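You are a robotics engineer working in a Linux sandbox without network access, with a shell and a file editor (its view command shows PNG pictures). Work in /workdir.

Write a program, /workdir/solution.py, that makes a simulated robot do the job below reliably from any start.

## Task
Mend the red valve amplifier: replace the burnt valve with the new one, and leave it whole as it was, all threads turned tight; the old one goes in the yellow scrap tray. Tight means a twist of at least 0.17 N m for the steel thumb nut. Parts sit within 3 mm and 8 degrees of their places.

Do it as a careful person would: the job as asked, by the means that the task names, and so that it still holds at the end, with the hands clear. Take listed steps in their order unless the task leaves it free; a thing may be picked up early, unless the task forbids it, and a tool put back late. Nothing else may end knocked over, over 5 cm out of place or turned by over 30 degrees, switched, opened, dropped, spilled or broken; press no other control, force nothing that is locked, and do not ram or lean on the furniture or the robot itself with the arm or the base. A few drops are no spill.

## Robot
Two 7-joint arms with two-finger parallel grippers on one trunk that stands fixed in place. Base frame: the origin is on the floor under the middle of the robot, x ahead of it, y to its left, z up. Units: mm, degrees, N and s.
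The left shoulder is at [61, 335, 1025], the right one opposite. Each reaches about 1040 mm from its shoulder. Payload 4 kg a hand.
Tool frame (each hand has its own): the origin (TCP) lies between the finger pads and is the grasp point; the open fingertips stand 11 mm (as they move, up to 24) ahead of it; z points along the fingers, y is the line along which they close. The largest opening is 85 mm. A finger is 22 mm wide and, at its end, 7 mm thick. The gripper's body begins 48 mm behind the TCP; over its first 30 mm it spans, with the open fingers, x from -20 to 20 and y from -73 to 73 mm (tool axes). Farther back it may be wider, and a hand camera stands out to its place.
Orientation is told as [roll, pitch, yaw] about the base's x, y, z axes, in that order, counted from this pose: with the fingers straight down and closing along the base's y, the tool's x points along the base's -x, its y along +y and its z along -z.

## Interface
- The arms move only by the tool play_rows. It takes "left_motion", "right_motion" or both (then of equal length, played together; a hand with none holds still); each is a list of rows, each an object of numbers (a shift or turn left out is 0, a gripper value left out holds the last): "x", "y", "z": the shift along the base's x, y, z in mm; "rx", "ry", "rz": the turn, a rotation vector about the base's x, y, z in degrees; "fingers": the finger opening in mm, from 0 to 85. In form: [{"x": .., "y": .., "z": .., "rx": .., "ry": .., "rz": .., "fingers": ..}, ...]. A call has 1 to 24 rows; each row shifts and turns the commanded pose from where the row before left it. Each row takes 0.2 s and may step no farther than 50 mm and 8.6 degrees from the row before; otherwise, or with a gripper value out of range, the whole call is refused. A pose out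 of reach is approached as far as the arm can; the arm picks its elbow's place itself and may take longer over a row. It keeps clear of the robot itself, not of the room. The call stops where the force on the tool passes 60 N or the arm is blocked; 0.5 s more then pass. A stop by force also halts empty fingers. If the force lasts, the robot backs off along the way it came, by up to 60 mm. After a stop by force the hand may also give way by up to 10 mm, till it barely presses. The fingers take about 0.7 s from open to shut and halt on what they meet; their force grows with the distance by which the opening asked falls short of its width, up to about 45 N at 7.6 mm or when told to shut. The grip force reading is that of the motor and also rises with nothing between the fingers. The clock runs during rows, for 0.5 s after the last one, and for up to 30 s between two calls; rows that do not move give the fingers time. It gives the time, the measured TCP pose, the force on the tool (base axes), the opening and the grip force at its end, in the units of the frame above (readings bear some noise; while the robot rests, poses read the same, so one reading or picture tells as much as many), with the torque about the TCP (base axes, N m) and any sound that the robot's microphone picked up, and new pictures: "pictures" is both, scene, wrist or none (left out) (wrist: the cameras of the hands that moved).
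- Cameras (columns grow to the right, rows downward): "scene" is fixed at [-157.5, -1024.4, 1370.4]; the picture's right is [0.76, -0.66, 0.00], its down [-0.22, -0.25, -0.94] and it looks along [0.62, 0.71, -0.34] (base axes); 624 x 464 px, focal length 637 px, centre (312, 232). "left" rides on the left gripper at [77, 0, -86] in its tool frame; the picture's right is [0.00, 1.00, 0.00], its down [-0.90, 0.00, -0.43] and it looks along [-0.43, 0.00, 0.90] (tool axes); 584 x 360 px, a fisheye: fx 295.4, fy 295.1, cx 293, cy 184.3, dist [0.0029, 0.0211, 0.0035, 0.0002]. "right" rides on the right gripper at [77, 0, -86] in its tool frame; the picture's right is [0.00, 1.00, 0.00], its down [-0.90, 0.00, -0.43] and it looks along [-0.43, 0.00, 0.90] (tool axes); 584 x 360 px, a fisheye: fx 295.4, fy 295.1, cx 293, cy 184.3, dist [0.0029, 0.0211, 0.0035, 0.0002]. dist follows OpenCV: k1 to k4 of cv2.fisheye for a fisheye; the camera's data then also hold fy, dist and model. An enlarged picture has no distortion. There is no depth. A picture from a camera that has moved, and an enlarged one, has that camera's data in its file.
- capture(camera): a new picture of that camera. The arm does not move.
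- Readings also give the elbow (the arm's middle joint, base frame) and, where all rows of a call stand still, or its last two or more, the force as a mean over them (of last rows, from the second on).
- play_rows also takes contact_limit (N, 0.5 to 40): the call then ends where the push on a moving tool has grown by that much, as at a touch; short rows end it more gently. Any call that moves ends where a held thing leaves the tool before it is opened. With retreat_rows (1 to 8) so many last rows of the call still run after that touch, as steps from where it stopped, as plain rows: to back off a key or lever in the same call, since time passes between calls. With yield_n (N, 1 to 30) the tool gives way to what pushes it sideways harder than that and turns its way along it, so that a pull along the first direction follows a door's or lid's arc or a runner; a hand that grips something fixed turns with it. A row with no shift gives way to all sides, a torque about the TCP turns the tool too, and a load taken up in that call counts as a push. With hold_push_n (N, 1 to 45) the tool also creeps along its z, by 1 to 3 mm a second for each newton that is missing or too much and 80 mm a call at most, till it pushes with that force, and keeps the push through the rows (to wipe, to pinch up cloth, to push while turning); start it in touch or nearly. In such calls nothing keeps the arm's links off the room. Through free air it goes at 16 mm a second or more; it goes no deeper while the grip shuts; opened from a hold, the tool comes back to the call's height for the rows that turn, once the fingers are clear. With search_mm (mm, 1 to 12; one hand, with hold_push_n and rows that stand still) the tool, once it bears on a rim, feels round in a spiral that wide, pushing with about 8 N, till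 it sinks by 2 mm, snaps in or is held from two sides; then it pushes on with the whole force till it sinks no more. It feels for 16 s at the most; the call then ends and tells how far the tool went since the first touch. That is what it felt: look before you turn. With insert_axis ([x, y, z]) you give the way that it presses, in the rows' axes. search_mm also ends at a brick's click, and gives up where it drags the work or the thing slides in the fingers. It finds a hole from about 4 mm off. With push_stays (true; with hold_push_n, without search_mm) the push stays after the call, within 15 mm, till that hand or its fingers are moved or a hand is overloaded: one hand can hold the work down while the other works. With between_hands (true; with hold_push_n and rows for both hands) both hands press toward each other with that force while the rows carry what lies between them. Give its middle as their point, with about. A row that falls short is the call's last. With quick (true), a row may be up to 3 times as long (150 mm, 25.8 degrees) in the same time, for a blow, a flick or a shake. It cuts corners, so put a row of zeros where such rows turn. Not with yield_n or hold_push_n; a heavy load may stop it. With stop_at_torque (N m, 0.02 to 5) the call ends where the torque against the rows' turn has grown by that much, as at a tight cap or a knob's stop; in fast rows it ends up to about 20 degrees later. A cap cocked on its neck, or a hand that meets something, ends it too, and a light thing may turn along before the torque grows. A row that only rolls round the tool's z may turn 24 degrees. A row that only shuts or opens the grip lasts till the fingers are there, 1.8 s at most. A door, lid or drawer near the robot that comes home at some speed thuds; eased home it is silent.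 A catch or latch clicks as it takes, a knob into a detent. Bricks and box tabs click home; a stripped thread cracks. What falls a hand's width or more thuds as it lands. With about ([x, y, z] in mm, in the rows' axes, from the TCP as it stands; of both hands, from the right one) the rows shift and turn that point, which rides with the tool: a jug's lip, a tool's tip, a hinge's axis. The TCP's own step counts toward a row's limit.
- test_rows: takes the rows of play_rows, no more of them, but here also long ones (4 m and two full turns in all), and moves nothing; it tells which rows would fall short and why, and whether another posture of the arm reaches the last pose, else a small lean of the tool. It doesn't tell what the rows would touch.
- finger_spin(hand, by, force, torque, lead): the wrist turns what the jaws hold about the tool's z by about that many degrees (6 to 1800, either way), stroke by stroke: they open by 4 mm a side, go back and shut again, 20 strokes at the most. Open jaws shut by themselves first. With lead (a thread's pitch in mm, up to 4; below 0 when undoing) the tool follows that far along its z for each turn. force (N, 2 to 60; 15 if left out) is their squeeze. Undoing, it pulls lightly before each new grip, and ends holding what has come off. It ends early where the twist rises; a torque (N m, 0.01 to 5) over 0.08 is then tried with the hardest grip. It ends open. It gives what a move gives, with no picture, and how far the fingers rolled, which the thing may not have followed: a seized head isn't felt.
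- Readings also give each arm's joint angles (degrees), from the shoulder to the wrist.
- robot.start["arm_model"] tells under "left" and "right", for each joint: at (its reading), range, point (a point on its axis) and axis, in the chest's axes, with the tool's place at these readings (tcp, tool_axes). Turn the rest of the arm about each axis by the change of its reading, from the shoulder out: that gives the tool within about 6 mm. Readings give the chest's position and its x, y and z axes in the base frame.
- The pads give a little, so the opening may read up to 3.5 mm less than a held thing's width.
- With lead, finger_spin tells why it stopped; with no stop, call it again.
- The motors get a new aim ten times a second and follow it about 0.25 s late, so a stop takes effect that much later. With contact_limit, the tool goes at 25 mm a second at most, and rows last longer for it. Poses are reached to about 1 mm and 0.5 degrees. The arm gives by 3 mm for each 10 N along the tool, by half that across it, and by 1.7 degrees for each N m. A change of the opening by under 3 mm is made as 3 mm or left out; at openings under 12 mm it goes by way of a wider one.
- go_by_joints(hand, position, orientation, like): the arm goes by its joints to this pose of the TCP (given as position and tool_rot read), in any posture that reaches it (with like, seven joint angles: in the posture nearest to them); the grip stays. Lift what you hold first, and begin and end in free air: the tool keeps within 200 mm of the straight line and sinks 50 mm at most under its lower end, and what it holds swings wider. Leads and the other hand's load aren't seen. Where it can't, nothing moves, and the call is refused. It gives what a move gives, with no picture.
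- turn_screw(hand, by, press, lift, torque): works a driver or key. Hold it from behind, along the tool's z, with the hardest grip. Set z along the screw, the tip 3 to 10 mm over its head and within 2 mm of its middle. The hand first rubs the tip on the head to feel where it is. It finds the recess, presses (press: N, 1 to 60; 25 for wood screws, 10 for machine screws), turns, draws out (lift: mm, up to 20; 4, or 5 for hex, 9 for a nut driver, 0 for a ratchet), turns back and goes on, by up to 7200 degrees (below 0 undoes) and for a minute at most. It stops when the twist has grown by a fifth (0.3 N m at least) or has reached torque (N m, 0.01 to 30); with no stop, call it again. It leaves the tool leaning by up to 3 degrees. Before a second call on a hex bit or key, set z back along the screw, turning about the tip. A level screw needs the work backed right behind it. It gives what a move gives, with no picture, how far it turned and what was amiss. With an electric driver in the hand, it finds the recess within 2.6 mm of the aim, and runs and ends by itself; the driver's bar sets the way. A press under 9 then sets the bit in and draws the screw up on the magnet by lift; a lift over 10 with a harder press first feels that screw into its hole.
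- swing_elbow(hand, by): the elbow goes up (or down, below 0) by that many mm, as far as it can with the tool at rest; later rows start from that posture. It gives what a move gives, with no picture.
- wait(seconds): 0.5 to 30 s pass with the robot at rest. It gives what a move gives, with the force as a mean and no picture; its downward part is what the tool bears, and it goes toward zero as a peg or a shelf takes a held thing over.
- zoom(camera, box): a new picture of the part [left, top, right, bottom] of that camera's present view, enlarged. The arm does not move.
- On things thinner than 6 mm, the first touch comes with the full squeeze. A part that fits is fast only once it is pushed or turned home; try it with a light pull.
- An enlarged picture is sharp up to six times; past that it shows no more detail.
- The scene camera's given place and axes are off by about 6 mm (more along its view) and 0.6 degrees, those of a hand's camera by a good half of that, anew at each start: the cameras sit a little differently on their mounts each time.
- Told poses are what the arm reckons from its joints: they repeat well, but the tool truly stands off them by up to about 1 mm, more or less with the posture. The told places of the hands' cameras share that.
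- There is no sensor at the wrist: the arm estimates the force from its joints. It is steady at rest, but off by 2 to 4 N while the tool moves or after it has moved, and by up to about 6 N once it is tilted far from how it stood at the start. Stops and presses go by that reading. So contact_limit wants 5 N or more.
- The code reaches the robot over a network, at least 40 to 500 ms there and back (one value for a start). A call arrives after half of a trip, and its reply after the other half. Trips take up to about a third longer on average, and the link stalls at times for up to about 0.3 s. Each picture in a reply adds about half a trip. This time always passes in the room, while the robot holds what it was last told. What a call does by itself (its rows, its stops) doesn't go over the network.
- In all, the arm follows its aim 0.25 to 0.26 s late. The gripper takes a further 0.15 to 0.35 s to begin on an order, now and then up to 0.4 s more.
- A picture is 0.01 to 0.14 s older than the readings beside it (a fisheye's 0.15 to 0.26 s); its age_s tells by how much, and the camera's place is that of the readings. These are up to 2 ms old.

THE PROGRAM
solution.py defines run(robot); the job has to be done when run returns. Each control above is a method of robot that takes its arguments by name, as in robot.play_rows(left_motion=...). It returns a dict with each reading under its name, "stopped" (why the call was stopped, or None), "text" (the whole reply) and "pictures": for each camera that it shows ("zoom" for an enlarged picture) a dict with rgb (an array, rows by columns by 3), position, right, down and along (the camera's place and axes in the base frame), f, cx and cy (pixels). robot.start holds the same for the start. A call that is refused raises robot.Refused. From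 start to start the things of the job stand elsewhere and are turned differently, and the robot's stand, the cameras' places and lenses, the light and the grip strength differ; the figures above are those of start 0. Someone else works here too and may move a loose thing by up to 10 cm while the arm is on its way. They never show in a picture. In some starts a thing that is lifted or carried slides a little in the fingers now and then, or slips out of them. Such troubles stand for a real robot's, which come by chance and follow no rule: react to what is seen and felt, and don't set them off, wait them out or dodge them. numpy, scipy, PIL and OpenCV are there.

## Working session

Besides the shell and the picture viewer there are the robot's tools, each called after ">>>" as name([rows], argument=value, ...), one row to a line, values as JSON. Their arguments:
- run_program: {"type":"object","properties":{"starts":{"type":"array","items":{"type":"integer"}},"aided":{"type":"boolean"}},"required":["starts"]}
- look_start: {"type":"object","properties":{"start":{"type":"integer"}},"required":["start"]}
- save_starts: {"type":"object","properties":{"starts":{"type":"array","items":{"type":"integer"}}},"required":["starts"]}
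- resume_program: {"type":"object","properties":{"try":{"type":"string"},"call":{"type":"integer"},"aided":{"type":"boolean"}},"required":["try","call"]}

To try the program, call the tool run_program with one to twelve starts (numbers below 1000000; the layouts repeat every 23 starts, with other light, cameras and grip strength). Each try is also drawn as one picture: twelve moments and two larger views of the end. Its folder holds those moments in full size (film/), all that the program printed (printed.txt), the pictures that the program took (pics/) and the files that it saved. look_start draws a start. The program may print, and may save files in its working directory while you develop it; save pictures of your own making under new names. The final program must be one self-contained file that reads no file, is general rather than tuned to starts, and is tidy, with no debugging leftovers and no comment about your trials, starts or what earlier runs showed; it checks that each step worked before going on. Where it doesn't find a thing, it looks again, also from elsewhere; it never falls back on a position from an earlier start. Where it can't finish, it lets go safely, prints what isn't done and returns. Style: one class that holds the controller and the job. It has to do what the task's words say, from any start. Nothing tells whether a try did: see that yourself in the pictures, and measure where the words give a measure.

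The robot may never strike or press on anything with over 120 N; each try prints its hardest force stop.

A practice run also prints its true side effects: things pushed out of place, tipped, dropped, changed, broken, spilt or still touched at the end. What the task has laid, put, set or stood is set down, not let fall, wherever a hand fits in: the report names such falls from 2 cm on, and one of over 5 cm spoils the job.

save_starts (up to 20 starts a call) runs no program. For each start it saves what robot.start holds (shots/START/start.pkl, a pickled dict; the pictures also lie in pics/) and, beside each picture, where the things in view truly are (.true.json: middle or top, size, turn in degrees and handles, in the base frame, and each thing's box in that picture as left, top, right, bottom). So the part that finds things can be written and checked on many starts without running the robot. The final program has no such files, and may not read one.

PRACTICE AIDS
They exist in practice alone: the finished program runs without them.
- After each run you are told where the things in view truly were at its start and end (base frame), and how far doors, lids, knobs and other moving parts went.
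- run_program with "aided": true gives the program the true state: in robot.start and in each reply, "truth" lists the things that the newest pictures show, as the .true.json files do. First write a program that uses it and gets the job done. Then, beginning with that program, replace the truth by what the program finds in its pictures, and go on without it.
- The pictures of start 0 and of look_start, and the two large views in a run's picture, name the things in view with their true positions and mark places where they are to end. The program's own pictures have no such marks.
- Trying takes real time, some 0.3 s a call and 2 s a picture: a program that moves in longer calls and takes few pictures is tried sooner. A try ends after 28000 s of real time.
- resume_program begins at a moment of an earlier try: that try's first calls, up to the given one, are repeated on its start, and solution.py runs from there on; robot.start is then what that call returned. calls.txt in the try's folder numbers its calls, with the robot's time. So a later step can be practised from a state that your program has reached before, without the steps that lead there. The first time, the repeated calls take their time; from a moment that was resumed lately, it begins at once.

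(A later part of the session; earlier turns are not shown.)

```bash
cd /workdir && sed -n '/^{/,$p' runs/023_start21/log.txt | cut -c1-900; echo; grep -E '^(tighten|loosen|wait|open)' runs/023_start7/log.txt | awk '{printf "%s %s T%s r%s w%s n%s | ", $1,$2,$4,$6,$8,$12; if (NR%3==0) print ""}'
```

```text
{'name': 'steel thumb nut', 'centre': [603.0, -126.0, 807.0], 'size': [25.0, 25.0, 16.0], 'yaw': -95.0, 'tilt': 0, 'foot_top_z': [799.0, 815.0]}
wait1 T -0.21 rot -94.4 w 24.7 F 36.0 nut 
wait1 T -0.23 rot -94.4 w 24.7 F 35.2 nut 
wait1 T -0.22 rot -94.4 w 24.7 F 36.1 nut 
wait4 T -0.22 rot -94.4 w 24.7 F 36.5 nut 
wait4 T -0.21 rot -94.4 w 24.7 F 36.4 nut 
wait4 T -0.2 rot -94.4 w 24.7 F 36.0 nut 
time_s: 165.4
left_position: [540.8, 468.8, 1020.7]
left_tool_rot: [0.0, 20.0, -165.4]
left_contact_force: [0.7, -0.3, 0.4]
left_mean force: [0.64, -0.24, 0.62]
left_ft_torque: [0.1, 0.07, 0.17]
left_width: 85.2
left_grasp_force: 0.1
left_joint angles: [-24.1, 14.8, -9.3, 98.0, 2.8, 47.4, -0.6]
left_elbow: [155.3, 377.8, 1431.8]
right_position: [602.9, -126.6, 829.9]
right_tool_rot: [0.4, 0.3, -94.4]
right_contact_force: [4.0, 0.7, 1.0]
right_mean force: [4.11, 0.68, 1.06]
right_ft_torque: [0.02, -0.01, -0.2]
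right_width: 24.7
right_grasp_force: 36.0
right_joint angles: [-8.0, 67.4, -70.2, 72.9, 62.3, 78.9, 27.3]
right_elbow: [440.9, -393.1, 1191.9]
chest position: [0.0, -0.1, 1024.8]
chest axes: [[1.0, 0.0, -0.0001], [0.0, 1.0, 0.0], [0.0001, 0.0, 1.0]]
loosen 2 T -0.22 rot -92.7 w 24.7 F 36.1 nut -93.0
loosen 4 T -0.06 rot -90.6 w 24.7 F 36.2 nut -91.0
loosen 6 T -0.09 rot -88.6 w 24.7 F 35.7 nut -89.0
loosen 8 T -0.2 rot -86.6 w 24.7 F 35.7 nut -87.0
loosen 10 T -0.27 rot -84.7 w 24.7 F 36.0 nut -85.0
loosen 12 T -0.07 rot -82.7 w 24.7 F 35.1 nut -83.0
loosen 14 T 0.04 rot -80.9 w 24.7 F 35.6 nut -81.0
loosen 16 T -0.2 rot -78.5 w 24.7 F 35.8 nut -79.0
loosen 18 T -0.26 rot -76.6 w 24.7 F 35.2 nut -77.0
loosen 20 T -0.2 rot -74.4 w 24.7 F 35.4 nut -75.0
loosen 22 T -0.16 rot -72.4 w 24.7 F 35.4 nut -73.0
loosen 24 T -0.17 rot -70.8 w 24.7 F 36.0 nut -71.0
loosen 26 T -0.26 rot -68.6 w 24.7 F 35.9 nut -69.0
loosen 28 T -0.22 rot -66.7 w 24.7 F 35.6 nut -67.0
7.20 times; it has an f, cx and cy of its own
tighten 25.5 T 0.02 rot -68.8 w 24.7 F 36.0 nut -69.0
tighten 23.0 T 0.08 rot -71.4 w 24.7 F 36.0 nut -72.0
tighten 20.5 T 0.1 rot -73.8 w 24.7 F 35.8 nut -74.0
tighten 18.0 T 0.1 rot -76.4 w 24.7 F 36.1 nut -77.0
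tighten 15.5 T 0.07 rot -78.9 w 24.7 F 35.6 nut -79.0
tighten 13.0 T 0.0 rot -81.7 w 24.7 F 35.7 nut -82.0
tighten 10.5 T 0.05 rot -84.1 w 24.7 F 35.3 nut -85.0
tighten 8.0 T 0.13 rot -86.4 w 24.7 F 35.6 nut -87.0
tighten 5.5 T -0.03 rot -88.8 w 24.7 F 35.6 nut -89.0
tighten 3.0 T -0.04 rot -91.4 w 24.7 F 36.3 nut -92.0
tighten 0.5 T -0.11 rot -93.8 w 24.7 F 36.1 nut -94.0
tighten -2.0 T 0.03 rot -96.4 w 24.7 F 35.8 nut -97.0
tighten -4.5 T -0.04 rot -98.9 w 24.7 F 36.1 nut -99.0
tighten -7.0 T 0.07 rot -101.6 w 24.7 F 35.7 nut -102.0
tighten -9.5 T 0.12 rot -104.1 w 24.7 F 36.1 nut -104.0
tighten -12.0 T 0.12 rot -106.5 w 24.7 F 35.9 nut -107.0
tighten -14.5 T 0.1 rot -109.0 w 24.7 F 36.1 nut -109.0
tighten -17.0 T 0.13 rot -111.6 w 24.7 F 35.6 nut -111.0
tighten -19.5 T 0.09 rot -114.0 w 24.7 F 36.4 nut -114.0
tighten -22.0 T 0.02 rot -116.3 w 24.7 F 35.4 nut -116.0
tighten -24.5 T 0.0 rot -118.8 w 24.7 F 36.0 nut -118.0
tighten -27.0 T 0.05 rot -121.3 w 24.7 F 35.9 nut -121.0
tighten -29.5 T 0.05 rot -123.6 w 24.7 F 35.8 nut -122.0
tighten -32.0 T 0.08 rot -126.3 w 24.7 F 35.5 nut -122.0
tighten -34.5 T 0.09 rot -128.7 w 24.7 F 36.0 nut -122.0
tighten -37.0 T 0.03 rot -131.3 w 24.7 F 36.1 nut -122.0
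tighten -39.5 T 0.01 rot -134.0 w 24.5 F 35.7 nut -122.0
tighten -42.0 T 0.19 rot -135.5 w 24.5 F 35.8 nut -122.0
tighten -44.5 T 0.64 rot -137.4 w 24.0 F 35.7 nut -120.0
tighten -47.0 T 1.2 rot -139.3 w 23.3 F 35.9 nut -118.0
tighten -49.5 T 1.36 rot -141.0 w 23.3 F 35.9 nut -118.0
tighten -52.0 T 1.4 rot -143.3 w 23.3 F 36.2 nut -120.0
tighten -54.5 T 1.61 rot -145.3 w 23.3 F 36.0 nut -122.0
tighten -57.0 T 1.94 rot -147.5 w 23.3 F 35.8 nut -124.0
tighten -59.5 T 1.9 rot -150.0 w 23.3 F 35.6 nut -126.0
tighten -62.0 T 2.02 rot -152.0 w 23.3 F 35.7 nut -127.0
wait2 T 1.97 rot -152.2 w 23.3 F 35.9 nut 
wait2 T 1.92 rot -152.3 w 23.3 F 35.6 nut 
wait2 T 1.92 rot -152.3 w 23.3 F 36.3 nut 
open wait2 T 1.18 rot -153.8 w 31.2 F 0.1 nut 
open wait2 T 1.18 rot -153.8 w 31.2 F 0.1 nut 
open wait2 T 1.17 rot -153.8 w 31.2 F 0.0 nut 
end T 1.17 rot -153.8 w 31.2 F 0.0 nut -127.0

wait1 T Trot rw wF n | wait1 T Trot rw wF n | wait1 T Trot rw wF n | 
wait4 T Trot rw wF n | wait4 T Trot rw wF n | wait4 T Trot rw wF n | 
loosen 2 T-0.15 r-72.0 w24.8 n-73.0 | loosen 4 T-0.15 r-70.2 w24.8 n-71.0 | loosen 6 T-0.14 r-67.9 w24.8 n-69.0 | 
loosen 8 T-0.16 r-66.1 w24.8 n-67.0 | loosen 10 T-0.13 r-64.1 w24.8 n-65.0 | loosen 12 T-0.16 r-61.9 w24.8 n-63.0 | 
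loosen 14 T-0.13 r-60.1 w24.8 n-61.0 | loosen 16 T-0.12 r-57.8 w24.8 n-59.0 | loosen 18 T-0.11 r-56.0 w24.8 n-57.0 | 
loosen 20 T-0.08 r-54.1 w24.8 n-55.0 | loosen 22 T-0.12 r-52.2 w24.8 n-53.0 | loosen 24 T-0.1 r-50.2 w24.8 n-51.0 | 
loosen 26 T-0.13 r-47.9 w24.8 n-49.0 | loosen 28 T-0.12 r-46.0 w24.8 n-47.0 | tighten 25.5 T-0.11 r-48.3 w24.8 n-49.0 | 
tighten 23.0 T-0.15 r-51.0 w24.8 n-52.0 | tighten 20.5 T-0.13 r-53.4 w24.8 n-54.0 | tighten 18.0 T-0.04 r-55.8 w24.8 n-57.0 | 
tighten 15.5 T0.0 r-58.4 w24.8 n-59.0 | tighten 13.0 T-0.01 r-60.8 w24.8 n-62.0 | tighten 10.5 T-0.01 r-63.6 w24.8 n-64.0 | 
tighten 8.0 T-0.01 r-66.0 w24.8 n-67.0 | tighten 5.5 T0.03 r-68.5 w24.8 n-69.0 | tighten 3.0 T-0.01 r-71.0 w24.8 n-72.0 | 
tighten 0.5 T-0.03 r-73.5 w24.8 n-74.0 | tighten -2.0 T-0.03 r-75.8 w24.8 n-77.0 | tighten -4.5 T-0.03 r-78.2 w24.8 n-79.0 | 
tighten -7.0 T0.04 r-80.8 w24.8 n-82.0 | tighten -9.5 T0.0 r-83.5 w24.8 n-84.0 | tighten -12.0 T0.03 r-85.9 w24.8 n-86.0 | 
tighten -14.5 T0.14 r-88.5 w24.8 n-89.0 | tighten -17.0 T0.07 r-90.9 w24.8 n-91.0 | tighten -19.5 T-0.02 r-93.3 w24.8 n-93.0 | 
tighten -22.0 T0.08 r-95.9 w24.8 n-96.0 | tighten -24.5 T0.07 r-98.4 w24.8 n-98.0 | tighten -27.0 T-0.07 r-100.8 w24.8 n-100.0 | 
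tighten -29.5 T-0.09 r-103.3 w24.8 n-100.0 | tighten -32.0 T0.08 r-105.8 w24.8 n-100.0 | tighten -34.5 T-0.02 r-108.4 w24.8 n-101.0 | 
tighten -37.0 T-0.07 r-110.9 w24.4 n-101.0 | tighten -39.5 T0.03 r-113.2 w24.4 n-100.0 | tighten -42.0 T0.18 r-115.3 w23.5 n-95.0 | 
tighten -44.5 T1.25 r-116.8 w23.1 n-95.0 | tighten -47.0 T0.99 r-118.8 w23.1 n-96.0 | tighten -49.5 T1.4 r-120.8 w23.1 n-98.0 | 
tighten -52.0 T1.74 r-122.9 w23.1 n-100.0 | tighten -54.5 T1.79 r-125.2 w23.1 n-102.0 | tighten -57.0 T2.02 r-127.3 w23.1 n-104.0 | 
tighten -59.5 T2.06 r-129.5 w23.1 n-105.0 | tighten -62.0 T2.15 r-132.0 w23.1 n-106.0 | wait2 T Trot rw wF n | 
wait2 T Trot rw wF n | wait2 T Trot rw wF n | open wait2 T1.39 r-134.1 w31.5 n | 
open wait2 T1.39 r-134.1 w31.5 n | open wait2 T1.38 r-134.1 w31.5 n | 
```

```bash
cd /workdir && sed -n '/== fit_nut .*left/,$p' runs/022_start4/log.txt | cut -c1-240 | head -40; grep -h "lift.*nut" runs/022_start*/log.txt | grep -v "strokes 0" | awk '{print $2,$5,$7,$9,$11}' | tr '\n' '|'
```

```text
== fit_nut ['left thumb nut'] t 1124.9 cpu 18 wall 1779
  spot amplifier r25 left views [81, 82] True [0.78] at [676.8  56.4 798.6] err [-2.2 -0.6 -0.4] yaw -75.3/-75.0 tilt 0.0/0 cpu 0.1
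  spot left thumb nut r25 left views [83, 84] True [0.93] at [ 587.4 -107.2  757.7] err [-1.6 -0.2 -0.3] yaw 149.7/37.0 tilt 0.4/0 cpu 0.1
  grasp left thumb nut left lean 0 camera below h 10 tool lean 0 cpu 0.0
  grasp left thumb nut left lean 0 camera below h 10 tool lean 0 cpu 0.0
  check left thumb nut view 85 [0.89] at [ 587.4 -107.2  757.7] err [-1.6 -0.2 -0.3] yaw 149.7/37.0 tilt 0.4/0
  lift left thumb nut left strokes 33 width 22.7 force 38.1 joints [ 48.  68.  26.  44. -25.  72.   1.] t 1154.9
  check amplifier view 86 [0.82] at [676.8  56.4 798.6] err [-2.2 -0.6 -0.4] yaw -75.3/-75.0 tilt 0.0/0
  inspect left thumb nut view 87 [0.85] change [-1.5  0.  -1.1  0.  -1.3 -0. ] 
     was at [617.1 171.8 861.7] err [ 0.1  0.8 -4.3] yaw 104.8/-8.0 tilt 0.2/1 
     now at [616.7 173.1 862.8] err [-0.3  2.1 -3.2] yaw 104.8/-8.0 tilt 1.3/1
    stop in row 8 (left hand): touch [617.1 169.1 831.5] [-1.1, -0.1, 2.1] 1171.8
    stop in row 4 (left hand): touch [617.1 169.2 831.5] [-1.1, 0.0, 2.1] 1173.1
  lowered left thumb nut 2.8 [616.7 170.9 803.6] joints [ 25.  48.  18.  75. -17.  59.  72.] t 1173.1
    stop in row 8 (left hand): the held thing left the tool [616.4 169.4 833.9] [1.3, 1.0, 0.9] 1178.5
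!! the left thumb nut cannot be turned: stopped in row 8 (left hand): the held thing left the tool; the commanded pose is now the measured one
  spot amplifier r25 left views [88, 89] False [0.5, 0.1, 0.49, 0.1, 0.08, 0.11] at [676.8  56.4 798.6] err [-2.2 -0.6 -0.4] yaw -75.3/-75.0 tilt 0.0/0 cpu 4.3
  spot amplifier r130 left views [90, 91] True [0.64, 0.1, 0.64, 0.1, 0.12, 0.12] at [676.6  56.9 798.5] err [-2.4 -0.1 -0.5] yaw -75.1/-75.0 tilt 0.0/0 cpu 4.5
  spot amplifier r25 left views [92, 93] True [0.51, 0.1, 0.5, 0.16, 0.12, 0.09] at [676.9  56.6 798.5] err [-2.1 -0.4 -0.5] yaw -75.3/-75.0 tilt 0.0/0 cpu 4.4
  check amplifier view 94 [0.54] at [676.9  56.6 798.5] err [-2.1 -0.4 -0.5] yaw -75.3/-75.0 tilt 0.0/0
!! the fingers missed the left thumb nut
  spot amplifier r25 left views [95, 96] True [0.53, 0.1, 0.52, 0.09, 0.07, 0.19] at [676.7  56.7 798.4] err [-2.3 -0.3 -0.6] yaw -75.3/-75.0 tilt 0.0/0 cpu 4.2
  check amplifier view 97 [0.54] at [676.7  56.7 798.4] err [-2.3 -0.3 -0.6] yaw -75.3/-75.0 tilt 0.0/0
!! the fingers missed the left thumb nut
  spot amplifier r25 left views [98, 99] True [0.54, 0.1, 0.51, 0.07, 0.09, 0.1] at [676.7  56.8 798.3] err [-2.3 -0.2 -0.7] yaw -75.3/-75.0 tilt 0.0/0 cpu 4.1
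  check amplifier view 100 [0.53] at [676.7  56.8 798.3] err [-2.3 -0.2 -0.7] yaw -75.3/-75.0 tilt 0.0/0
!! the fingers missed the left thumb nut
  spot amplifier r25 left views [101, 102] True [0.53, 0.1, 0.16, 0.29, 0.11, 0.05] at [676.9  56.5 798.3] err [-2.1 -0.5 -0.7] yaw -75.2/-75.0 tilt 0.0/0 cpu 4.2
  check amplifier view 103 [0.54] at [676.9  56.5 798.3] err [-2.1 -0.5 -0.7] yaw -75.2/-75.0 tilt 0.0/0
!! the fingers missed the left thumb nut
  spot amplifier r25 left views [104, 105] True [0.53, 0.08, 0.52, 0.11, 0.06, 0.11] at [677.3  56.6 798.4] err [-1.7 -0.4 -0.6] yaw -75.2/-75.0 tilt 0.0/0 cpu 4.2
  check amplifier view 106 [0.52] at [677.3  56.6 798.4] err [-1.7 -0.4 -0.6] yaw -75.2/-75.0 tilt 0.0/0
!! the fingers missed the left thumb nut
  spot amplifier r25 left views [107, 108] True [0.55, 0.14, 0.13, 0.51, 0.1, 0.09] at [676.7  56.7 798.2] err [-2.3 -0.3 -0.8] yaw -75.3/-75.0 tilt 0.0/0 cpu 4.1
  check amplifier view 109 [0.54] at [676.7  56.7 798.2] err [-2.3 -0.3 -0.8] yaw -75.3/-75.0 tilt 0.0/0
!! the fingers missed the left thumb nut
  spot amplifier r25 left views [110, 111] True [0.54, 0.11, 0.5, 0.16, 0.08, 0.1] at [676.9  56.6 798.2] err [-2.1 -0.4 -0.8] yaw -75.2/-75.0 tilt 0.0/0 cpu 4.3
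  check amplifier view 112 [0.57] at [676.9  56.6 798.2] err [-2.1 -0.4 -0.8] yaw -75.2/-75.0 tilt 0.0/0
!! the fingers missed the left thumb nut
  spot amplifier r25 left views [113, 114] True [0.51, 0.14, 0.21, 0.5, 0.1, 0.1] at [676.8  56.7 798.2] err [-2.2 -0.3 -0.8] yaw -75.2/-75.0 tilt 0.0/0 cpu 4.1
right right 33 23.1 43.1|left left 33 22.8 43.3|right right 33 22.8 43.0|left left 33 22.8 42.7|right right 33 22.8 38.5|left right 33 22.8 38.9|right right 33 22.8 38.6|left right 33 22.8 38.6|right right 48 24.5 37.2|left left 33 23.2 38.1|right right 48 24.0 38.6|left left 33 22.8 37.7|right right 33 22.8 32.2|left left 33 23.2 33.0|right right 33 22.8 32.4|left left 33 22.8 33.1|right right 36 24.8 44.2|left left 36 24.8 43.6|right right 36 24.8 43.7|left left 36 24.8 43.4|right right 33 22.8 40.5|left left 33 23.2 39.9|right right 33 22.8 40.3|left left 33 24.4 40.2|right right 33 23.3 35.5|left left 33 23.3 36.0|right right 33 22.8 35.8|left left 33 22.8 36.3|right right 36 23.2 37.7|left left 33 22.7 37.4|right right 36 22.7 37.8|left left 33 22.7 38.1|right right 33 23.3 39.1|left left 33 23.3 39.2|right right 33 22.9 38.8|left left 33 22.9 38.5|right right 33 23.1 33.6|left left 33 22.9 34.1|right right 33 22.9 34.1|left left 33 22.9 33.8|right right 42 23.2 44.5|left left 33 22.8 44.5|right right 42 22.8 45.1|left left 33 22.8 44.6|
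```

```bash
cd /workdir && sed -n '/== fit_valve/,/== fit_guard/p' runs/022_start1/log.txt | cut -c1-220 | head -70
```

```text
== fit_valve [] t 610.1 cpu 13 wall 949
  spot amplifier r25 right views [49, 50] True [0.92] at [690.2  46.7 798. ] err [-0.8  1.7 -1. ] yaw -88.9/-89.0 tilt 0.0/0 cpu 0.1
  spot valve holder r90 right views [51, 52] True [0.97] at [ 653.5 -242.8  761.2] err [ 0.5  1.2 -0.8] yaw 71.0/-109.0 tilt 0.0/0 cpu 0.1
  spot new valve r25 right views [51, 52] True [0.15, 0.82] at [ 676.5 -197.5  764.9] err [ 1.5  0.5 -1.1] yaw -12.2/-11.0 tilt 90.0/91 cpu 0.1
  no grasp new valve
  grasp new valve right lean 90 camera top h 52 tool lean 0 cpu 0.0
  grasp new valve right lean 90 camera top h 52 tool lean 0 cpu 0.0
  grasp new valve right lean 90 camera top h 52 tool lean 0 cpu 0.0
  grasp new valve right lean 90 camera top h 52 tool lean 0 cpu 0.0
  grasp new valve right lean 90 camera top h 52 tool lean 0 cpu 0.0
  no grasp new valve
  grasp valve holder right lean 0 camera below h 14 tool lean 0 cpu 0.0
  check valve holder view 53 [0.9] at [ 653.5 -242.8  761.2] err [ 0.5  1.2 -0.8] yaw 71.0/-109.0 tilt 0.0/0
  lift valve holder right strokes 0 width 56.0 force 42.0 joints [-15.  68. -56.  69.  55.  70.  31.] t 641.9
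  inspect valve holder view 54 [0.84] change [ 0.8 -0.1  0.4  0.1  1.1 -0.1] 
     was at [ 639.3 -268.5  801.4] err [ 0.3  1.5 -1.6] yaw 71.0/-109.0 tilt 0.0/0 
     now at [ 639.5 -267.9  801. ] err [ 0.5  2.1 -2. ] yaw 71.0/-109.0 tilt 1.1/0
    stop in row 8 (right hand): touch [ 638.8 -269.9  779. ] [-2.6, 1.6, 0.6] 656.3
    stop in row 3 (right hand): touch [ 638.4 -269.7  778.9] [-1.1, 3.3, 0.4] 657.5
  lowered valve holder -0.3 [ 638.5 -268.8  748.7] joints [-18.  66. -55.  73.  54.  69.  31.] t 657.5
  release valve holder [ 638.5 -269.2  768.4] F [-1.1, 3.3, 0.4]
  spot valve holder r90 right views [55, 56] True [0.96] at [ 639.  -268.8  760.9] err [ 1.   2.2 -1.1] yaw 71.2/-109.0 tilt 0.2/0 cpu 0.1
  spot new valve r25 right views [55, 56] True [0.12, 0.82] at [ 676.5 -197.4  765.1] err [ 1.5  0.6 -0.9] yaw -12.3/-11.0 tilt 90.0/91 cpu 0.1
  grasp new valve right lean 90 camera top h 52 tool lean 0 cpu 0.0
  grasp new valve right lean 90 camera top h 52 tool lean 0 cpu 0.0
  check new valve view 57 [0.8] at [ 676.5 -197.4  765.1] err [ 1.5  0.6 -0.9] yaw -12.3/-11.0 tilt 90.0/91
  lift new valve right strokes 0 width 30.1 force 42.7 joints [ -3.  66. -39.  56.  38.  69. -43.] t 679.5
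  check amplifier view 58 [0.57] at [690.2  46.7 798. ] err [-0.8  1.7 -1. ] yaw -88.9/-89.0 tilt 0.0/0
  inspect new valve view 59 [0.4] change [0. 0. 0. 0. 0. 0.] 
     was at [662.9  -1.8 895.1] err [-0.1 -3.8  1.1] yaw 90.9/-93.0 tilt 0.2/13 
     now at [662.9  -1.8 895.1] err [-0.1 -3.8  1.1] yaw 90.9/-93.0 tilt 0.2/13
    stop in row 7 (right hand): touch [663.1 -17.8 862.3] [-0.5, -1.9, -1.3] 699.7
    stop in row 3 (right hand): touch [662.  -17.6 862.5] [-0.2, -2.3, -0.2] 701.0
  lowered new valve 13.5 [662.    0.2 796.5] joints [ -24.  115. -105.   62.   28.   57.   90.] t 701.0
  felt [-1.1 -5.9 -1.   0.1 -0.3  1.6] F [4.9, -3.3, 6.2] dt 17
!! the new valve did not go home
  spot amplifier r25 right views [60, 61] True [0.9] at [690.3  46.7 798.2] err [-0.7  1.7 -0.8] yaw -88.9/-89.0 tilt 0.0/0 cpu 0.1
  check amplifier view 62 [0.61] at [690.3  46.7 798.2] err [-0.7  1.7 -0.8] yaw -88.9/-89.0 tilt 0.0/0
  inspect new valve view 63 [0.61] change [ 5.5  0.1  6.4 -0.   3.8 -0.1] 
     was at [662.1   0.7 895.1] err [-0.9 -3.3  2.1] yaw 91.0/-95.0 tilt 0.3/12 
     now at [662.    4.5 900.5] err [-1.   0.5  7.5] yaw 91.0/-95.0 tilt 3.5/12
    stop in row 4 (right hand): touch [662.4 -20.6 863.5] [-1.5, -1.3, 0.3] 739.8
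    stop in row 4 (right hand): touch [662.6 -20.6 863.6] [-0.9, -3.0, -0.5] 741.2
  lowered new valve 18.4 [662.1   0.2 796.7] joints [-26. 100. -80.  63.  -1.  52. 105.] t 741.2
  felt [-0.4 -8.3 -4.8  2.6  0.4  2.3] F [2.3, 7.3, 3.9] dt 17
!! the new valve did not go home
  spot amplifier r25 right views [64, 65] True [0.91] at [689.8  47.5 798.1] err [-1.2  2.5 -0.9] yaw -88.9/-89.0 tilt 0.0/0 cpu 0.1
  check amplifier view 66 [0.66] at [689.8  47.5 798.1] err [-1.2  2.5 -0.9] yaw -88.9/-89.0 tilt 0.0/0
  inspect new valve view 67 [0.59] change [-0.1  0.1  0.2 -0.  -0.  -0. ] 
     was at [660.6   1.8 896.3] err [-0.4  0.8  7.3] yaw 91.4/-98.0 tilt 0.1/9 
     now at [660.7   2.  896.1] err [-0.3  1.   7.1] yaw 91.4/-98.0 tilt 0.1/9
    stop in row 5 (right hand): touch [661.8 -19.5 863.7] [0.6, -2.5, -3.9] 780.7
    stop in row 3 (right hand): touch [661.6 -19.8 863.6] [-0.7, -1.6, -1.6] 782.0
  lowered new valve 18.3 [661.6   0.9 796.6] joints [-22.  89. -55.  64. -34.  58. 124.] t 782.0
  felt [-6.   7.   0.9  0.3 -0.3  0.3] F [-2.9, -4.5, 7.4] dt 12
!! the new valve did not go home
  inspect new valve view 68 [0.41] change [0. 0. 0. 0. 0. 0.] 
     was at [ 636.7 -363.7  825. ] err [-0.3  7.3 -1. ] yaw 82.9/-138.0 tilt 89.9/81 
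     now at [ 636.7 -363.7  825. ] err [-0.3  7.3 -1. ] yaw 82.9/-138.0 tilt 89.9/81
    stop in row 7 (right hand): touch [ 636.2 -355.   788.4] [-0.3, 0.1, 1.1] 810.1
    stop in row 4 (right hand): touch [ 636.4 -354.8  787.9] [-0.9, 0.7, 0.9] 811.5
  lowered new valve 3.5 [ 636.2 -403.5  764.3] joints [-4. 51. -8. 77. 13. 53. 82.] t 811.5
  release new valve [ 636.7 -364.1  767.7] F [-0.9, 0.7, 0.9]
  spot amplifier r25 right views [69, 70] True [0.93] at [690.3  46.5 798. ] err [-0.7  1.5 -1. ] yaw -89.0/-89.0 tilt 0.0/0 cpu 0.1
  spot valve holder r90 right views [71, 72] True [0.98] at [ 638.9 -270.   760.8] err [ 0.9  1.  -1.2] yaw 71.3/-109.0 tilt 0.2/0 cpu 0.1
  spot new valve r25 right views [71, 72] True [0.2, 0.75] at [ 632.7 -365.6  767.2] err [0.7 1.4 1.2] yaw -73.4/179.0 tilt 90.4/91 cpu 0.0
  grasp new valve right lean 60 camera top h 52 tool lean 30 cpu 0.0
  grasp new valve right lean 60 camera top h 45 tool lean 30 cpu 0.0
  check new valve view 73 [0.74] at [ 632.7 -365.6  767.2] err [0.7 1.4 1.2] yaw -73.4/179.0 tilt 90.4/91
  lift new valve right strokes 0 width 30.1 force 43.0 joints [10. 57. -6. 75. 41. 62. 54.] t 843.5
```

```bash
cd /workdir && for k in 1 4 6 7 9 10 12 14 16 17 21; do echo "--- $k"; grep -A2 -E '^  inspect' runs/022_start$k/log.txt | grep -v '^--' | paste - - - | sed -E 's/ +/ /g; s/inspect //; s/change \[[^]]*\]//; s/(was|now) at \[[^]]*\] err/\1/g; s/yaw [^ ]* //g; s/thumb //' | cut -c1-150; done
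```

```text
--- 1
 right nut view 29 [0.91]  	 was [-0.5 0.5 -3. ] tilt 0.1/0 	 now [-0.3 0.1 -3.3] tilt 0.6/0
 left nut view 33 [0.88]  	 was [-0.1 -0.9 -1.7] tilt 0.0/0 	 now [-0.3 -0.7 -2.1] tilt 0.9/0
 guard view 37 [0.67]  	 was [-2.6 -0.9 -1. ] tilt 0.2/0 	 now [-1.5 -0.3 0.2] tilt 0.5/0
 burnt valve view 44 [0.82]  	 was [ 0.6 -1.7 0. ] tilt 90.1/90 	 now [ 0.4 -1.6 -1.8] tilt 88.6/90
 valve holder view 54 [0.84]  	 was [ 0.3 1.5 -1.6] tilt 0.0/0 	 now [ 0.5 2.1 -2. ] tilt 1.1/0
 new valve view 59 [0.4]  	 was [-0.1 -3.8 1.1] tilt 0.2/13 	 now [-0.1 -3.8 1.1] tilt 0.2/13
 new valve view 63 [0.61]  	 was [-0.9 -3.3 2.1] tilt 0.3/12 	 now [-1. 0.5 7.5] tilt 3.5/12
 new valve view 67 [0.59]  	 was [-0.4 0.8 7.3] tilt 0.1/9 	 now [-0.3 1. 7.1] tilt 0.1/9
 new valve view 68 [0.41]  	 was [-0.3 7.3 -1. ] tilt 89.9/81 	 now [-0.3 7.3 -1. ] tilt 89.9/81
 new valve view 75 [0.84]  	 was [-0.5 -1.5 2. ] tilt 0.3/1 	 now [0. 0.9 3.9] tilt 0.3/1
 new valve view 79 [0.86]  	 was [0.1 1.4 3.6] tilt 0.1/1 	 now [-0. 1.4 3.4] tilt 0.4/1
 new valve view 83 [0.86]  	 was [-1.2 1.6 3.7] tilt 0.2/2 	 now [-1.2 1.6 2.6] tilt 2.0/2
 guard view 90 [0.7]  	 was [-0.2 -1.4 0.1] tilt 0.4/0 	 now [-0.2 -0.9 -0.8] tilt 0.4/0
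 right nut view 99 [0.85]  	 was [-0.6 0.8 -2.4] tilt 0.2/1 	 now [-0.7 1.3 -3. ] tilt 1.1/1
 left nut view 107 [0.92]  	 was [ 0.1 -0.9 -1.5] tilt 0.2/1 	 now [ 0.1 -0.7 -2.2] tilt 0.6/1
--- 4
 right nut view 29 [0.96]  	 was [-0.6 0.4 -0.3] tilt 0.1/0 	 now [ 1.7 -0.9 -0.3] tilt 0.9/0
 left nut view 33 [0.88]  	 was [ 1.2 -0.4 -0.1] tilt 0.2/0 	 now [-0.3 0.4 -0.4] tilt 1.0/0
 guard view 37 [0.67]  	 was [-0.8 -0.7 1.9] tilt 0.1/1 	 now [-3.5 -1.5 1.1] tilt 2.3/1
 burnt valve view 44 [0.81]  	 was [ 0. -0.1 1.5] tilt 90.0/90 	 now [-2. -0. -0.9] tilt 88.1/90
 valve holder view 54 [0.74]  	 was [-2.1 -0.3 -0.5] tilt 0.0/0 	 now [-1.1 -0.6 -1. ] tilt 0.1/0
 new valve view 63 [0.83]  	 was [ 0.8 -0.5 -2.3] tilt 0.0/2 	 now [ 0.7 -1.4 -1.1] tilt 1.5/2
 guard view 70 [0.76]  	 was [ 0.1 -0.1 0.3] tilt 0.4/0 	 now [ 0.4 -1.3 -1.1] tilt 1.3/0
 right nut view 79 [0.9]  	 was [ 0.2 0.8 -0. ] tilt 0.3/1 	 now [ 0.8 -1.7 -0.1] tilt 1.4/1
 left nut view 87 [0.85]  	 was [ 0.1 0.8 -4.3] tilt 0.2/1 	 now [-0.3 2.1 -3.2] tilt 1.3/1
--- 6
 right nut view 29 [0.81]  	 was [-0.3 1.6 -4.8] tilt 0.1/0 	 now [ 0.4 0.3 -4.2] tilt 0.4/0
 left nut view 33 [0.9]  	 was [ 0.2 -0.1 -1.7] tilt 0.2/0 	 now [ 1.1 -0.6 -3. ] tilt 1.2/0
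 guard view 37 [0.66]  	 was [-0.8 -2.9 -1.9] tilt 0.4/0 	 now [-0. -1.4 -0.9] tilt 0.5/0
 burnt valve view 44 [0.84]  	 was [ 2.1 -0.8 0.2] tilt 90.2/90 	 now [ 1.2 -0.5 -1.9] tilt 88.4/90
 valve holder view 54 [0.71]  	 was [ 0.4 -0.2 -1.5] tilt 0.0/0 	 now [ 1.3 -0.2 -1.8] tilt 0.7/0
 new valve view 59 [0.76]  	 was [ 1.4 -0.1 -0.5] tilt 0.2/1 	 now [ 1.4 -0.2 -2. ] tilt 0.5/1
 guard view 66 [0.44]  	 was [-0. 2.7 2.7] tilt 0.1/0 	 now [-0. 2.7 2.7] tilt 0.1/0
 right nut view 75 [0.72]  	 was [-0.1 1.2 -1.7] tilt 0.3/1 	 now [-0.3 1.7 -2.4] tilt 0.7/1
 left nut view 83 [0.89]  	 was [ 0.4 -1.5 -2.4] tilt 0.4/0 	 now [ 0.3 -0.9 -3. ] tilt 1.3/0
--- 7
 right nut view 29 [0.88]  	 was [-0.4 0.6 -0.7] tilt 0.4/1 	 now [-0.2 0.2 -1.7] tilt 1.4/1
 left nut view 33 [0.88]  	 was [-1. 0.4 -0.3] tilt 0.3/0 	 now [-1.3 0.6 -0.8] tilt 1.0/0
 guard view 37 [0.95]  	 was [-0.3 -0.2 -1.4] tilt 0.4/0 	 now [-0.6 0.2 -3. ] tilt 0.7/0
 burnt valve view 44 [0.89]  	 was [ 1.1 -0.2 0.8] tilt 90.0/90 	 now [-1. 1.7 -1. ] tilt 87.8/90
 new valve view 55 [0.94]  	 was [-0.1 0.5 0.7] tilt 0.0/1 	 now [-0. 0.3 2. ] tilt 1.0/1
 guard view 62 [0.89]  	 was [-0. 0.5 -2.9] tilt 0.1/0 	 now [-0. 0.6 -2.6] tilt 0.4/0
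 right nut view 71 [0.93]  	 was [ 0.4 1.2 -0.9] tilt 0.3/0 	 now [ 0.5 0.8 -1.8] tilt 1.0/0
 left nut view 79 [0.95]  	 was [-0.6 1.8 -1.5] tilt 0.3/0 	 now [-0.7 2.1 -1.5] tilt 0.4/0
--- 9
 right nut view 29 [0.9]  	 was [ 1.5 -1.6 -0.2] tilt 0.4/0 	 now [ 1.5 -1.7 -0.5] tilt 0.5/0
 left nut view 33 [0.9]  	 was [-0.5 -0.3 -0.7] tilt 0.4/1 	 now [-0.9 0.4 -0.6] tilt 0.6/1
 guard view 37 [0.71]  	 was [ 1.1 -1.3 -0.5] tilt 0.1/0 	 now [ 1.1 -1. -0.6] tilt 0.3/0
 burnt valve view 44 [0.81]  	 was [-0.3 -0.5 2.4] tilt 90.0/90 	 now [-1. -0.2 0.7] tilt 88.3/90
 valve holder view 54 [0.87]  	 was [-1.3 1. -0.1] tilt 0.2/0 	 now [-1.3 1.2 0.1] tilt 0.2/0
 new valve view 59 [0.93]  	 was [ 0.6 1. -0. ] tilt 0.2/1 	 now [ 0.9 -0.6 0.3] tilt 1.1/1
 guard view 66 [0.63]  	 was [ 0.5 1.2 -0.1] tilt 0.2/0 	 now [0.1 2.4 0.5] tilt 0.3/0
 right nut view 75 [0.87]  	 was [ 0.2 1.7 -0.8] tilt 0.0/0 	 now [ 0.9 -1.6 -0.3] tilt 1.2/0
 left nut view 83 [0.9]  	 was [-0.7 1. 0. ] tilt 0.2/0 	 now [-0.7 0.9 -0.1] tilt 0.3/0
--- 10
 right nut view 62 [0.92]  	 was [ 0.1 0.9 -2.1] tilt 0.0/0 	 now [-0.3 0.3 -2.9] tilt 0.6/0
 left nut view 66 [0.95]  	 was [ 0.5 0.1 -1.9] tilt 0.2/1 	 now [ 0.5 0.1 -2.9] tilt 0.9/1
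 guard view 70 [0.99]  	 was [-0.6 -0.1 -0.9] tilt 0.1/0 	 now [-0.7 -0.2 -2.7] tilt 0.2/0
 burnt valve view 77 [0.73]  	 was [ 1.3 -0.2 -0.5] tilt 89.9/90 	 now [ 1.2 -0.2 -1.1] tilt 88.5/90
 valve holder view 87 [0.78]  	 was [ 0.6 0.1 -2. ] tilt 0.0/0 	 now [ 0.4 0.1 -2.8] tilt 0.5/0
 new valve view 92 [0.94]  	 was [0.2 0.2 1.2] tilt 0.6/2 	 now [0.4 1.3 0.7] tilt 1.2/2
 guard view 99 [0.76]  	 was [ 1.2 0.2 -3.4] tilt 0.2/0 	 now [ 2.1 0.9 -3. ] tilt 0.1/0
 right nut view 108 [0.94]  	 was [ 0.5 -0.1 -1.9] tilt 0.2/1 	 now [ 0.3 -0.3 -2.6] tilt 1.2/1
 left nut view 116 [0.97]  	 was [ 0.9 0.1 -2.2] tilt 0.1/1 	 now [ 0.3 -0.4 -2.6] tilt 0.8/1
--- 12
 right nut view 29 [0.89]  	 was [-0.2 1.6 -0.2] tilt 0.2/0 	 now [-0.3 1.9 -1.5] tilt 1.5/0
 left nut view 33 [0.87]  	 was [ 0.2 -1.8 -1.3] tilt 0.4/0 	 now [ 0.2 -0.7 -1.5] tilt 1.3/0
 guard view 37 [0.72]  	 was [ 3.1 1.9 -3.6] tilt 0.5/1 	 now [ 1.5 0.3 -4.1] tilt 0.4/1
 burnt valve view 44 [0.6]  	 was [ 2.1 -0.1 2. ] tilt 90.1/90 	 now [ 0.3 1.3 -0.7] tilt 89.0/90
 new valve view 55 [0.86]  	 was [0.7 1.2 4. ] tilt 0.2/2 	 now [0.8 2.3 3.5] tilt 0.4/2
 new valve view 59 [0.89]  	 was [0.9 2. 4.1] tilt 0.1/2 	 now [0.9 2.6 3.7] tilt 0.4/2
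 new valve view 63 [0.89]  	 was [0.7 2.7 3.8] tilt 0.2/3 	 now [0.7 2.3 3.1] tilt 1.2/3
 new valve view 64 [0.87]  	 was [-1.1 2.5 -1.9] tilt 89.8/94 	 now [-1.4 2.6 -1.9] tilt 92.0/94
 new valve view 71 [0.91]  	 was [ 2.1 1.7 -1.9] tilt 0.0/1 	 now [ 1.5 1.2 -0.7] tilt 2.9/1
 guard view 78 [0.91]  	 was [ 0.2 0.6 -3.2] tilt 0.4/1 	 now [ 0.2 1. -5. ] tilt 0.4/1
 right nut view 87 [0.84]  	 was [ 0.9 -0.5 -2.5] tilt 0.5/1 	 now [ 0.8 1.5 -4.2] tilt 1.0/1
 left nut view 95 [0.76]  	 was [ 0.1 -0.8 -0.8] tilt 0.3/0 	 now [ 0.1 -0.8 -1. ] tilt 0.3/0
--- 14
 right nut view 29 [0.93]  	 was [ 0.8 -0.2 -0.6] tilt 0.1/0 	 now [ 1. -0.7 -1.3] tilt 1.4/0
 left nut view 33 [0.9]  	 was [ 0.6 -0.4 -0.6] tilt 0.2/0 	 now [-0.1 0.6 -0.7] tilt 1.0/0
 guard view 37 [0.71]  	 was [ 1.2 1. -0.6] tilt 0.2/0 	 now [ 1.8 1.6 -1.9] tilt 0.2/0
 burnt valve view 44 [0.9]  	 was [2.2 0.7 1.8] tilt 90.0/90 	 now [-0.6 -0.1 0.1] tilt 91.0/90
 new valve view 55 [0.95]  	 was [-0.3 -0.1 -0.8] tilt 0.5/1 	 now [-0.3 -0.1 0.6] tilt 0.1/1
 guard view 62 [0.72]  	 was [ 0.2 0.6 -2.2] tilt 0.6/1 	 now [ 0.1 0.9 -2. ] tilt 0.7/1
 right nut view 80 [0.87]  	 was [ 0.1 -0.5 -0.1] tilt 0.2/0 	 now [ 0.1 -0.9 -1.2] tilt 1.3/0
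 right nut view 84 [0.9]  	 was [-0.1 -0.3 -1. ] tilt 0.3/1 	 now [-0. -0.9 -1.3] tilt 0.4/1
 left nut view 92 [0.88]  	 was [ 0.1 0.5 -0.6] tilt 0.2/0 	 now [ 0.1 0.7 -1.1] tilt 0.4/0
--- 16
 right nut view 29 [0.82]  	 was [ 0.6 -1.6 0.3] tilt 0.3/0 	 now [ 0.2 -0.7 0.3] tilt 0.7/0
 left nut view 33 [0.84]  	 was [ 0. -0.7 -1. ] tilt 0.2/1 	 now [-0.4 -1.6 -1.5] tilt 0.6/1
 guard view 37 [0.57]  	 was [ 0.2 -0.2 4.8] tilt 0.5/1 	 now [-2.5 -1.8 3.5] tilt 0.5/1
 burnt valve view 44 [0.82]  	 was [-0.6 0.8 -0.1] tilt 90.0/90 	 now [-1.1 1.4 -0.9] tilt 88.2/90
 new valve view 55 [0.95]  	 was [-0.5 0.3 -0.1] tilt 0.3/1 	 now [-1.6 0.8 2.2] tilt 0.3/1
 guard view 61 [0.89]  	 was [-1.8 -0.6 0. ] tilt 0.2/0 	 now [0.8 1.1 0.1] tilt 0.0/0
 guard view 65 [0.54]  	 was [-1.2 -0.5 -0.6] tilt 0.2/0 	 now [-1.7 -0.6 -0.6] tilt 0.4/0
 guard view 69 [0.53]  	 was [-0.9 -0.9 -0.3] tilt 0.3/1 	 now [-0.6 -0.6 0.1] tilt 0.4/1
 guard view 85 [0.75]  	 was [ 0.1 2. -0.4] tilt 0.3/0 	 now [-0.1 1.3 -0. ] tilt 0.4/0
 right nut view 94 [0.93]  	 was [ 0.5 0.5 -0.1] tilt 0.4/0 	 now [ 0.2 -0.8 -0.4] tilt 0.4/0
 right nut view 98 [0.92]  	 was [-0.6 -0.1 0.2] tilt 0.3/1 	 now [-0.6 0.1 0. ] tilt 0.4/1
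 left nut view 106 [0.93]  	 was [-0.2 -0.6 -1.1] tilt 0.3/1 	 now [-0.4 -1.9 -0.9] tilt 1.1/1
--- 17
 right nut view 29 [0.88]  	 was [-0.4 0.5 0.4] tilt 0.4/0 	 now [-0.2 0. -1.1] tilt 1.5/0
 left nut view 33 [0.9]  	 was [ 0.1 0.7 -1.9] tilt 0.2/0 	 now [ 0.4 0.3 -2.3] tilt 0.8/0
 guard view 37 [0.94]  	 was [ 1.5 1.4 -0.5] tilt 0.2/0 	 now [-0.9 -0.9 -2.7] tilt 0.3/0
 burnt valve view 44 [0.85]  	 was [ 0.9 -0.4 0.2] tilt 89.9/90 	 now [ 0.5 -0.3 -0.4] tilt 87.6/90
 valve holder view 54 [0.93]  	 was [-0.3 0.1 -0.9] tilt 0.4/0 	 now [-0.7 0.2 -1.4] tilt 0.7/0
 new valve view 59 [0.75]  	 was [ 0. -0.6 0.1] tilt 0.1/1 	 now [ 0.4 -1.4 -0.3] tilt 0.3/1
 guard view 75 [0.63]  	 was [ 0.6 -2.1 -0.4] tilt 0.4/0 	 now [ 0.5 -1.7 -1.4] tilt 1.3/0
 right nut view 84 [0.91]  	 was [ 0.1 0.7 -1.6] tilt 0.3/1 	 now [ 0.3 -0.9 -2.2] tilt 0.9/1
 left nut view 92 [0.91]  	 was [ 0.6 -0.6 -1.4] tilt 0.3/0 	 now [ 0.7 -0.7 -1.8] tilt 0.3/0
--- 21
 right nut view 29 [0.93]  	 was [0.7 0.2 0. ] tilt 0.1/0 	 now [ 0.9 -0.4 -0.2] tilt 0.7/0
 left nut view 33 [0.9]  	 was [1.1 0.2 0.6] tilt 0.1/0 	 now [ 1.1 0.3 -0.2] tilt 0.6/0
 guard view 37 [0.69]  	 was [ 0.2 0.2 -0.7] tilt 0.1/0 	 now [ 0.2 0.1 -1.4] tilt 0.3/0
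 burnt valve view 44 [0.88]  	 was [ 0.8 -0.7 -0.2] tilt 90.1/90 	 now [ 0. 0.2 -0.7] tilt 87.5/90
 new valve view 55 [0.85]  	 was [-0.6 -0.9 0. ] tilt 0.1/0 	 now [-0.7 -0.4 1.5] tilt 0.2/0
 guard view 62 [0.76]  	 was [-0.5 0.7 -1.5] tilt 0.3/1 	 now [-0.4 1.8 -1.2] tilt 0.3/1
 right nut view 71 [0.92]  	 was [-0. 1.3 -1. ] tilt 0.3/0 	 now [-0.1 -0.4 -1. ] tilt 0.7/0
 left nut view 79 [0.85]  	 was [ 0.3 1.1 -0.8] tilt 0.2/1 	 now [ 0.3 0.5 -1.5] tilt 0.6/1
```

```bash
cd /workdir && for k in 1 4 6 7 9 10 12 14 16 17 21; do echo "--- $k"; sed -n '/== fit_valve/,/== fit_guard/p' runs/022_start$k/log.txt | grep -E 'grasp new|lowered new|felt|heard|stop|release new|!!' | uniq | awk '/lowered new/{f=1} f||/grasp/' | sed -E 's/joints.*//; s/ +/ /g; s/cpu.*//; s/stop in row//; s/\(right hand\)//' | cut -c1-110 | tail -n 14; done
```

```text
--- 1
 felt [-0.6 -0.4 -1.2 0.9 -0.5 -1.6] F [0.9, 2.7, 6.7] dt 17
!! the new valve did not go home
  6 : touch [657.8 -15.8 860.6] [-1.6, -0.8, 0.5] 897.8
  5 : touch [657.6 -15.8 857.3] [-1.5, -1.4, 0.8] 899.2
  4 : touch [657.8 -15.8 857.3] [0.1, -1.4, -0.6] 900.6
 lowered new valve 9.9 [662. 0.3 796.3] 
 felt [-1.2 -2.1 -0.4 0.6 -0.4 -2.4] F [0.3, 3.3, 3.8] dt 17
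!! the new valve did not go home
  5 : touch [665.6 -15.1 862.2] [-2.0, -0.3, -0.9] 938.4
  3 : touch [666.1 -14.6 862.7] [-2.8, -1.0, -2.5] 939.5
 lowered new valve 13.8 [662.2 0.2 796.1] 
 felt [-2.1 3.3 -6.1 0.6 0.3 -1.4] F [0.0, -0.9, 3.9] dt 17
 heard snap 961.2
 release new valve [660.1 3.3 839.6] F [-8.2, -6.8, 24.0]
--- 4
 no grasp new valve
 grasp new valve right lean 75 camera top h 45 tool lean 15 
 grasp new valve right lean 75 camera top h 52 tool lean 15 
 grasp new valve right lean 75 camera top h 45 tool lean 15 
 grasp new valve right lean 75 camera top h 45 tool lean 15 
 lowered new valve 9.6 [660.9 5.4 797. ] 
  4 : it sank and bears again, or is held from two sides [661.5 -12.3 849.1] [0.7, 4.4, 2.1] 769.5
 felt [ 0.6 -2.3 -5.2 1. -0.7 -0.3] F [0.7, 4.4, 2.1] dt 5
 heard snap 774.1
 release new valve [661.8 3.2 835.4] F [-1.1, 3.2, 21.6]
--- 6
 no grasp new valve
 grasp new valve right lean 75 camera top h 45 tool lean 15 
 grasp new valve right lean 45 camera below h 45 tool lean 45 
 grasp new valve right lean 60 camera below h 45 tool lean 30 
 grasp new valve right lean 45 camera below h 45 tool lean 45 
 grasp new valve right lean 45 camera below h 45 tool lean 45 
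 lowered new valve 9.9 [585.3 -41.2 796. ] 
  4 : it sank and bears again, or is held from two sides [574.3 -43.4 858.9] [0.4, -1.5, 1.7] 869.6
 felt [ 0.6 -3.3 -5.2 0.2 -0.8 0.6] F [0.4, -1.5, 1.7] dt 6
 heard snap 874.6
 release new valve [586.3 -43.9 834.3] F [-6.1, -5.5, 22.6]
--- 7
 grasp new valve right lean 75 camera top h 45 tool lean 15 
 lowered new valve 8.5 [609.9 -5.5 796.7] 
  4 : it sank and bears again, or is held from two sides [614.6 -21.4 851.1] [-1.5, 2.4, 1.2] 779.8
 felt [-0.4 -1. -1.3 1.6 -0.6 0.9] F [-1.5, 2.4, 1.2] dt 6
 heard snap 784.7
 release new valve [610.9 -7.7 838.6] F [-5.9, 0.3, 24.2]
--- 9
 no grasp new valve
 grasp new valve right lean 75 camera top h 45 tool lean 15 
 no grasp new valve
 grasp new valve right lean 75 camera top h 52 tool lean 15 
 grasp new valve right lean 75 camera top h 45 tool lean 15 
 grasp new valve right lean 75 camera top h 45 tool lean 15 
 lowered new valve 11.0 [600.7 -6.3 797.5] 
  4 : it sank and bears again, or is held from two sides [605.7 -22. 851.8] [0.4, -3.1, -0.3] 851.8
 felt [ 2.2 -2.6 -5.1 0.3 -0.4 -0.5] F [0.4, -3.1, -0.3] dt 6
 heard snap 856.5
 release new valve [603. -9.6 837. ] F [-0.1, -2.8, 18.4]
--- 10
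 no grasp new valve
 grasp new valve right lean 45 camera top h 52 tool lean 45 
 no grasp new valve
 grasp new valve right lean 45 camera top h 52 tool lean 45 
 lowered new valve 6.5 [ 497.5 -395.5 796.7] 
  19 : touch [ 494.6 -408.7 860.3] [-3.7, -0.3, 1.7] 1050.8
 heard snap 1050.8
 release new valve [ 496.2 -395.5 836.7] F [-3.7, -0.3, 1.7]
--- 12
!! the new valve did not go home
  9 : touch [ 519.3 -306.4 781.4] [-2.4, -1.9, 0.5] 966.6
  3 : touch [ 519.3 -306.8 781.4] [-2.7, -2.5, -0.2] 968.2
 lowered new valve -1.0 [ 562.2 -331.6 764.5] 
 release new valve [ 528.2 -311.7 763.5] F [-2.7, -2.5, -0.2]
 grasp new valve left lean 60 camera top h 52 tool lean 30 
 grasp new valve left lean 60 camera top h 45 tool lean 30 
  8 (left hand): touch [618.8 -59.8 859.4] [1.4, 0.4, 1.5] 1048.3
  4 (left hand): touch [618.3 -59.5 859.3] [0.8, 0.8, 1.6] 1050.0
 lowered new valve 12.0 [630.2 -51.4 795.5] 
  4 (left hand): it sank and bears again, or is held from two sides [615.7 -62.1 854.2] [1.0, 0.6, 1.6] 1057.3
 felt [-2.6 -2.6 -5.1 0. -0.6 -0. ] F [1.0, 0.6, 1.6] dt 7
 heard snap 1062.2
 release new valve [627.5 -54.5 836.6] F [-2.6, 4.1, 22.9]
--- 14
 grasp new valve right lean 0 camera below h 45 tool lean 0 
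 lowered new valve 6.6 [614.4 -69.6 796.8] 
 heard snap 660.2
 release new valve [615.2 -70.5 837. ] F [-5.7, -7.5, 20.5]
--- 16
 grasp new valve right lean 45 camera top h 45 tool lean 45 
 lowered new valve 7.9 [ 657.3 -148.4 797.5] 
 heard snap 732.9
 release new valve [ 657.5 -148.2 839. ] F [-6.0, -1.3, 24.5]
--- 17
 no grasp new valve
 grasp new valve right lean 45 camera below h 52 tool lean 45 
 grasp new valve right lean 45 camera below h 45 tool lean 45 
 grasp new valve right lean 75 camera below h 45 tool lean 15 
 grasp new valve right lean 45 camera below h 45 tool lean 45 
 lowered new valve 10.8 [ 628.5 -162.2 796.9] 
  4 : it sank and bears again, or is held from two sides [ 624.6 -153.6 859.4] [3.0, -1.8, -1.0] 716.2
 felt [ 1.5 -3.3 -5.2 -0.4 -0.6 0.1] F [3.0, -1.8, -1.0] dt 6
 heard snap 720.9
 release new valve [ 630.2 -164.9 836.2] F [-5.0, -2.6, 21.8]
--- 21
 grasp new valve right lean 0 camera below h 45 tool lean 0 
 lowered new valve 6.5 [608.6 -45.7 797.3] 
 heard snap 693.0
 release new valve [609.7 -46.3 837.5] F [-3.0, -6.3, 20.6]
```

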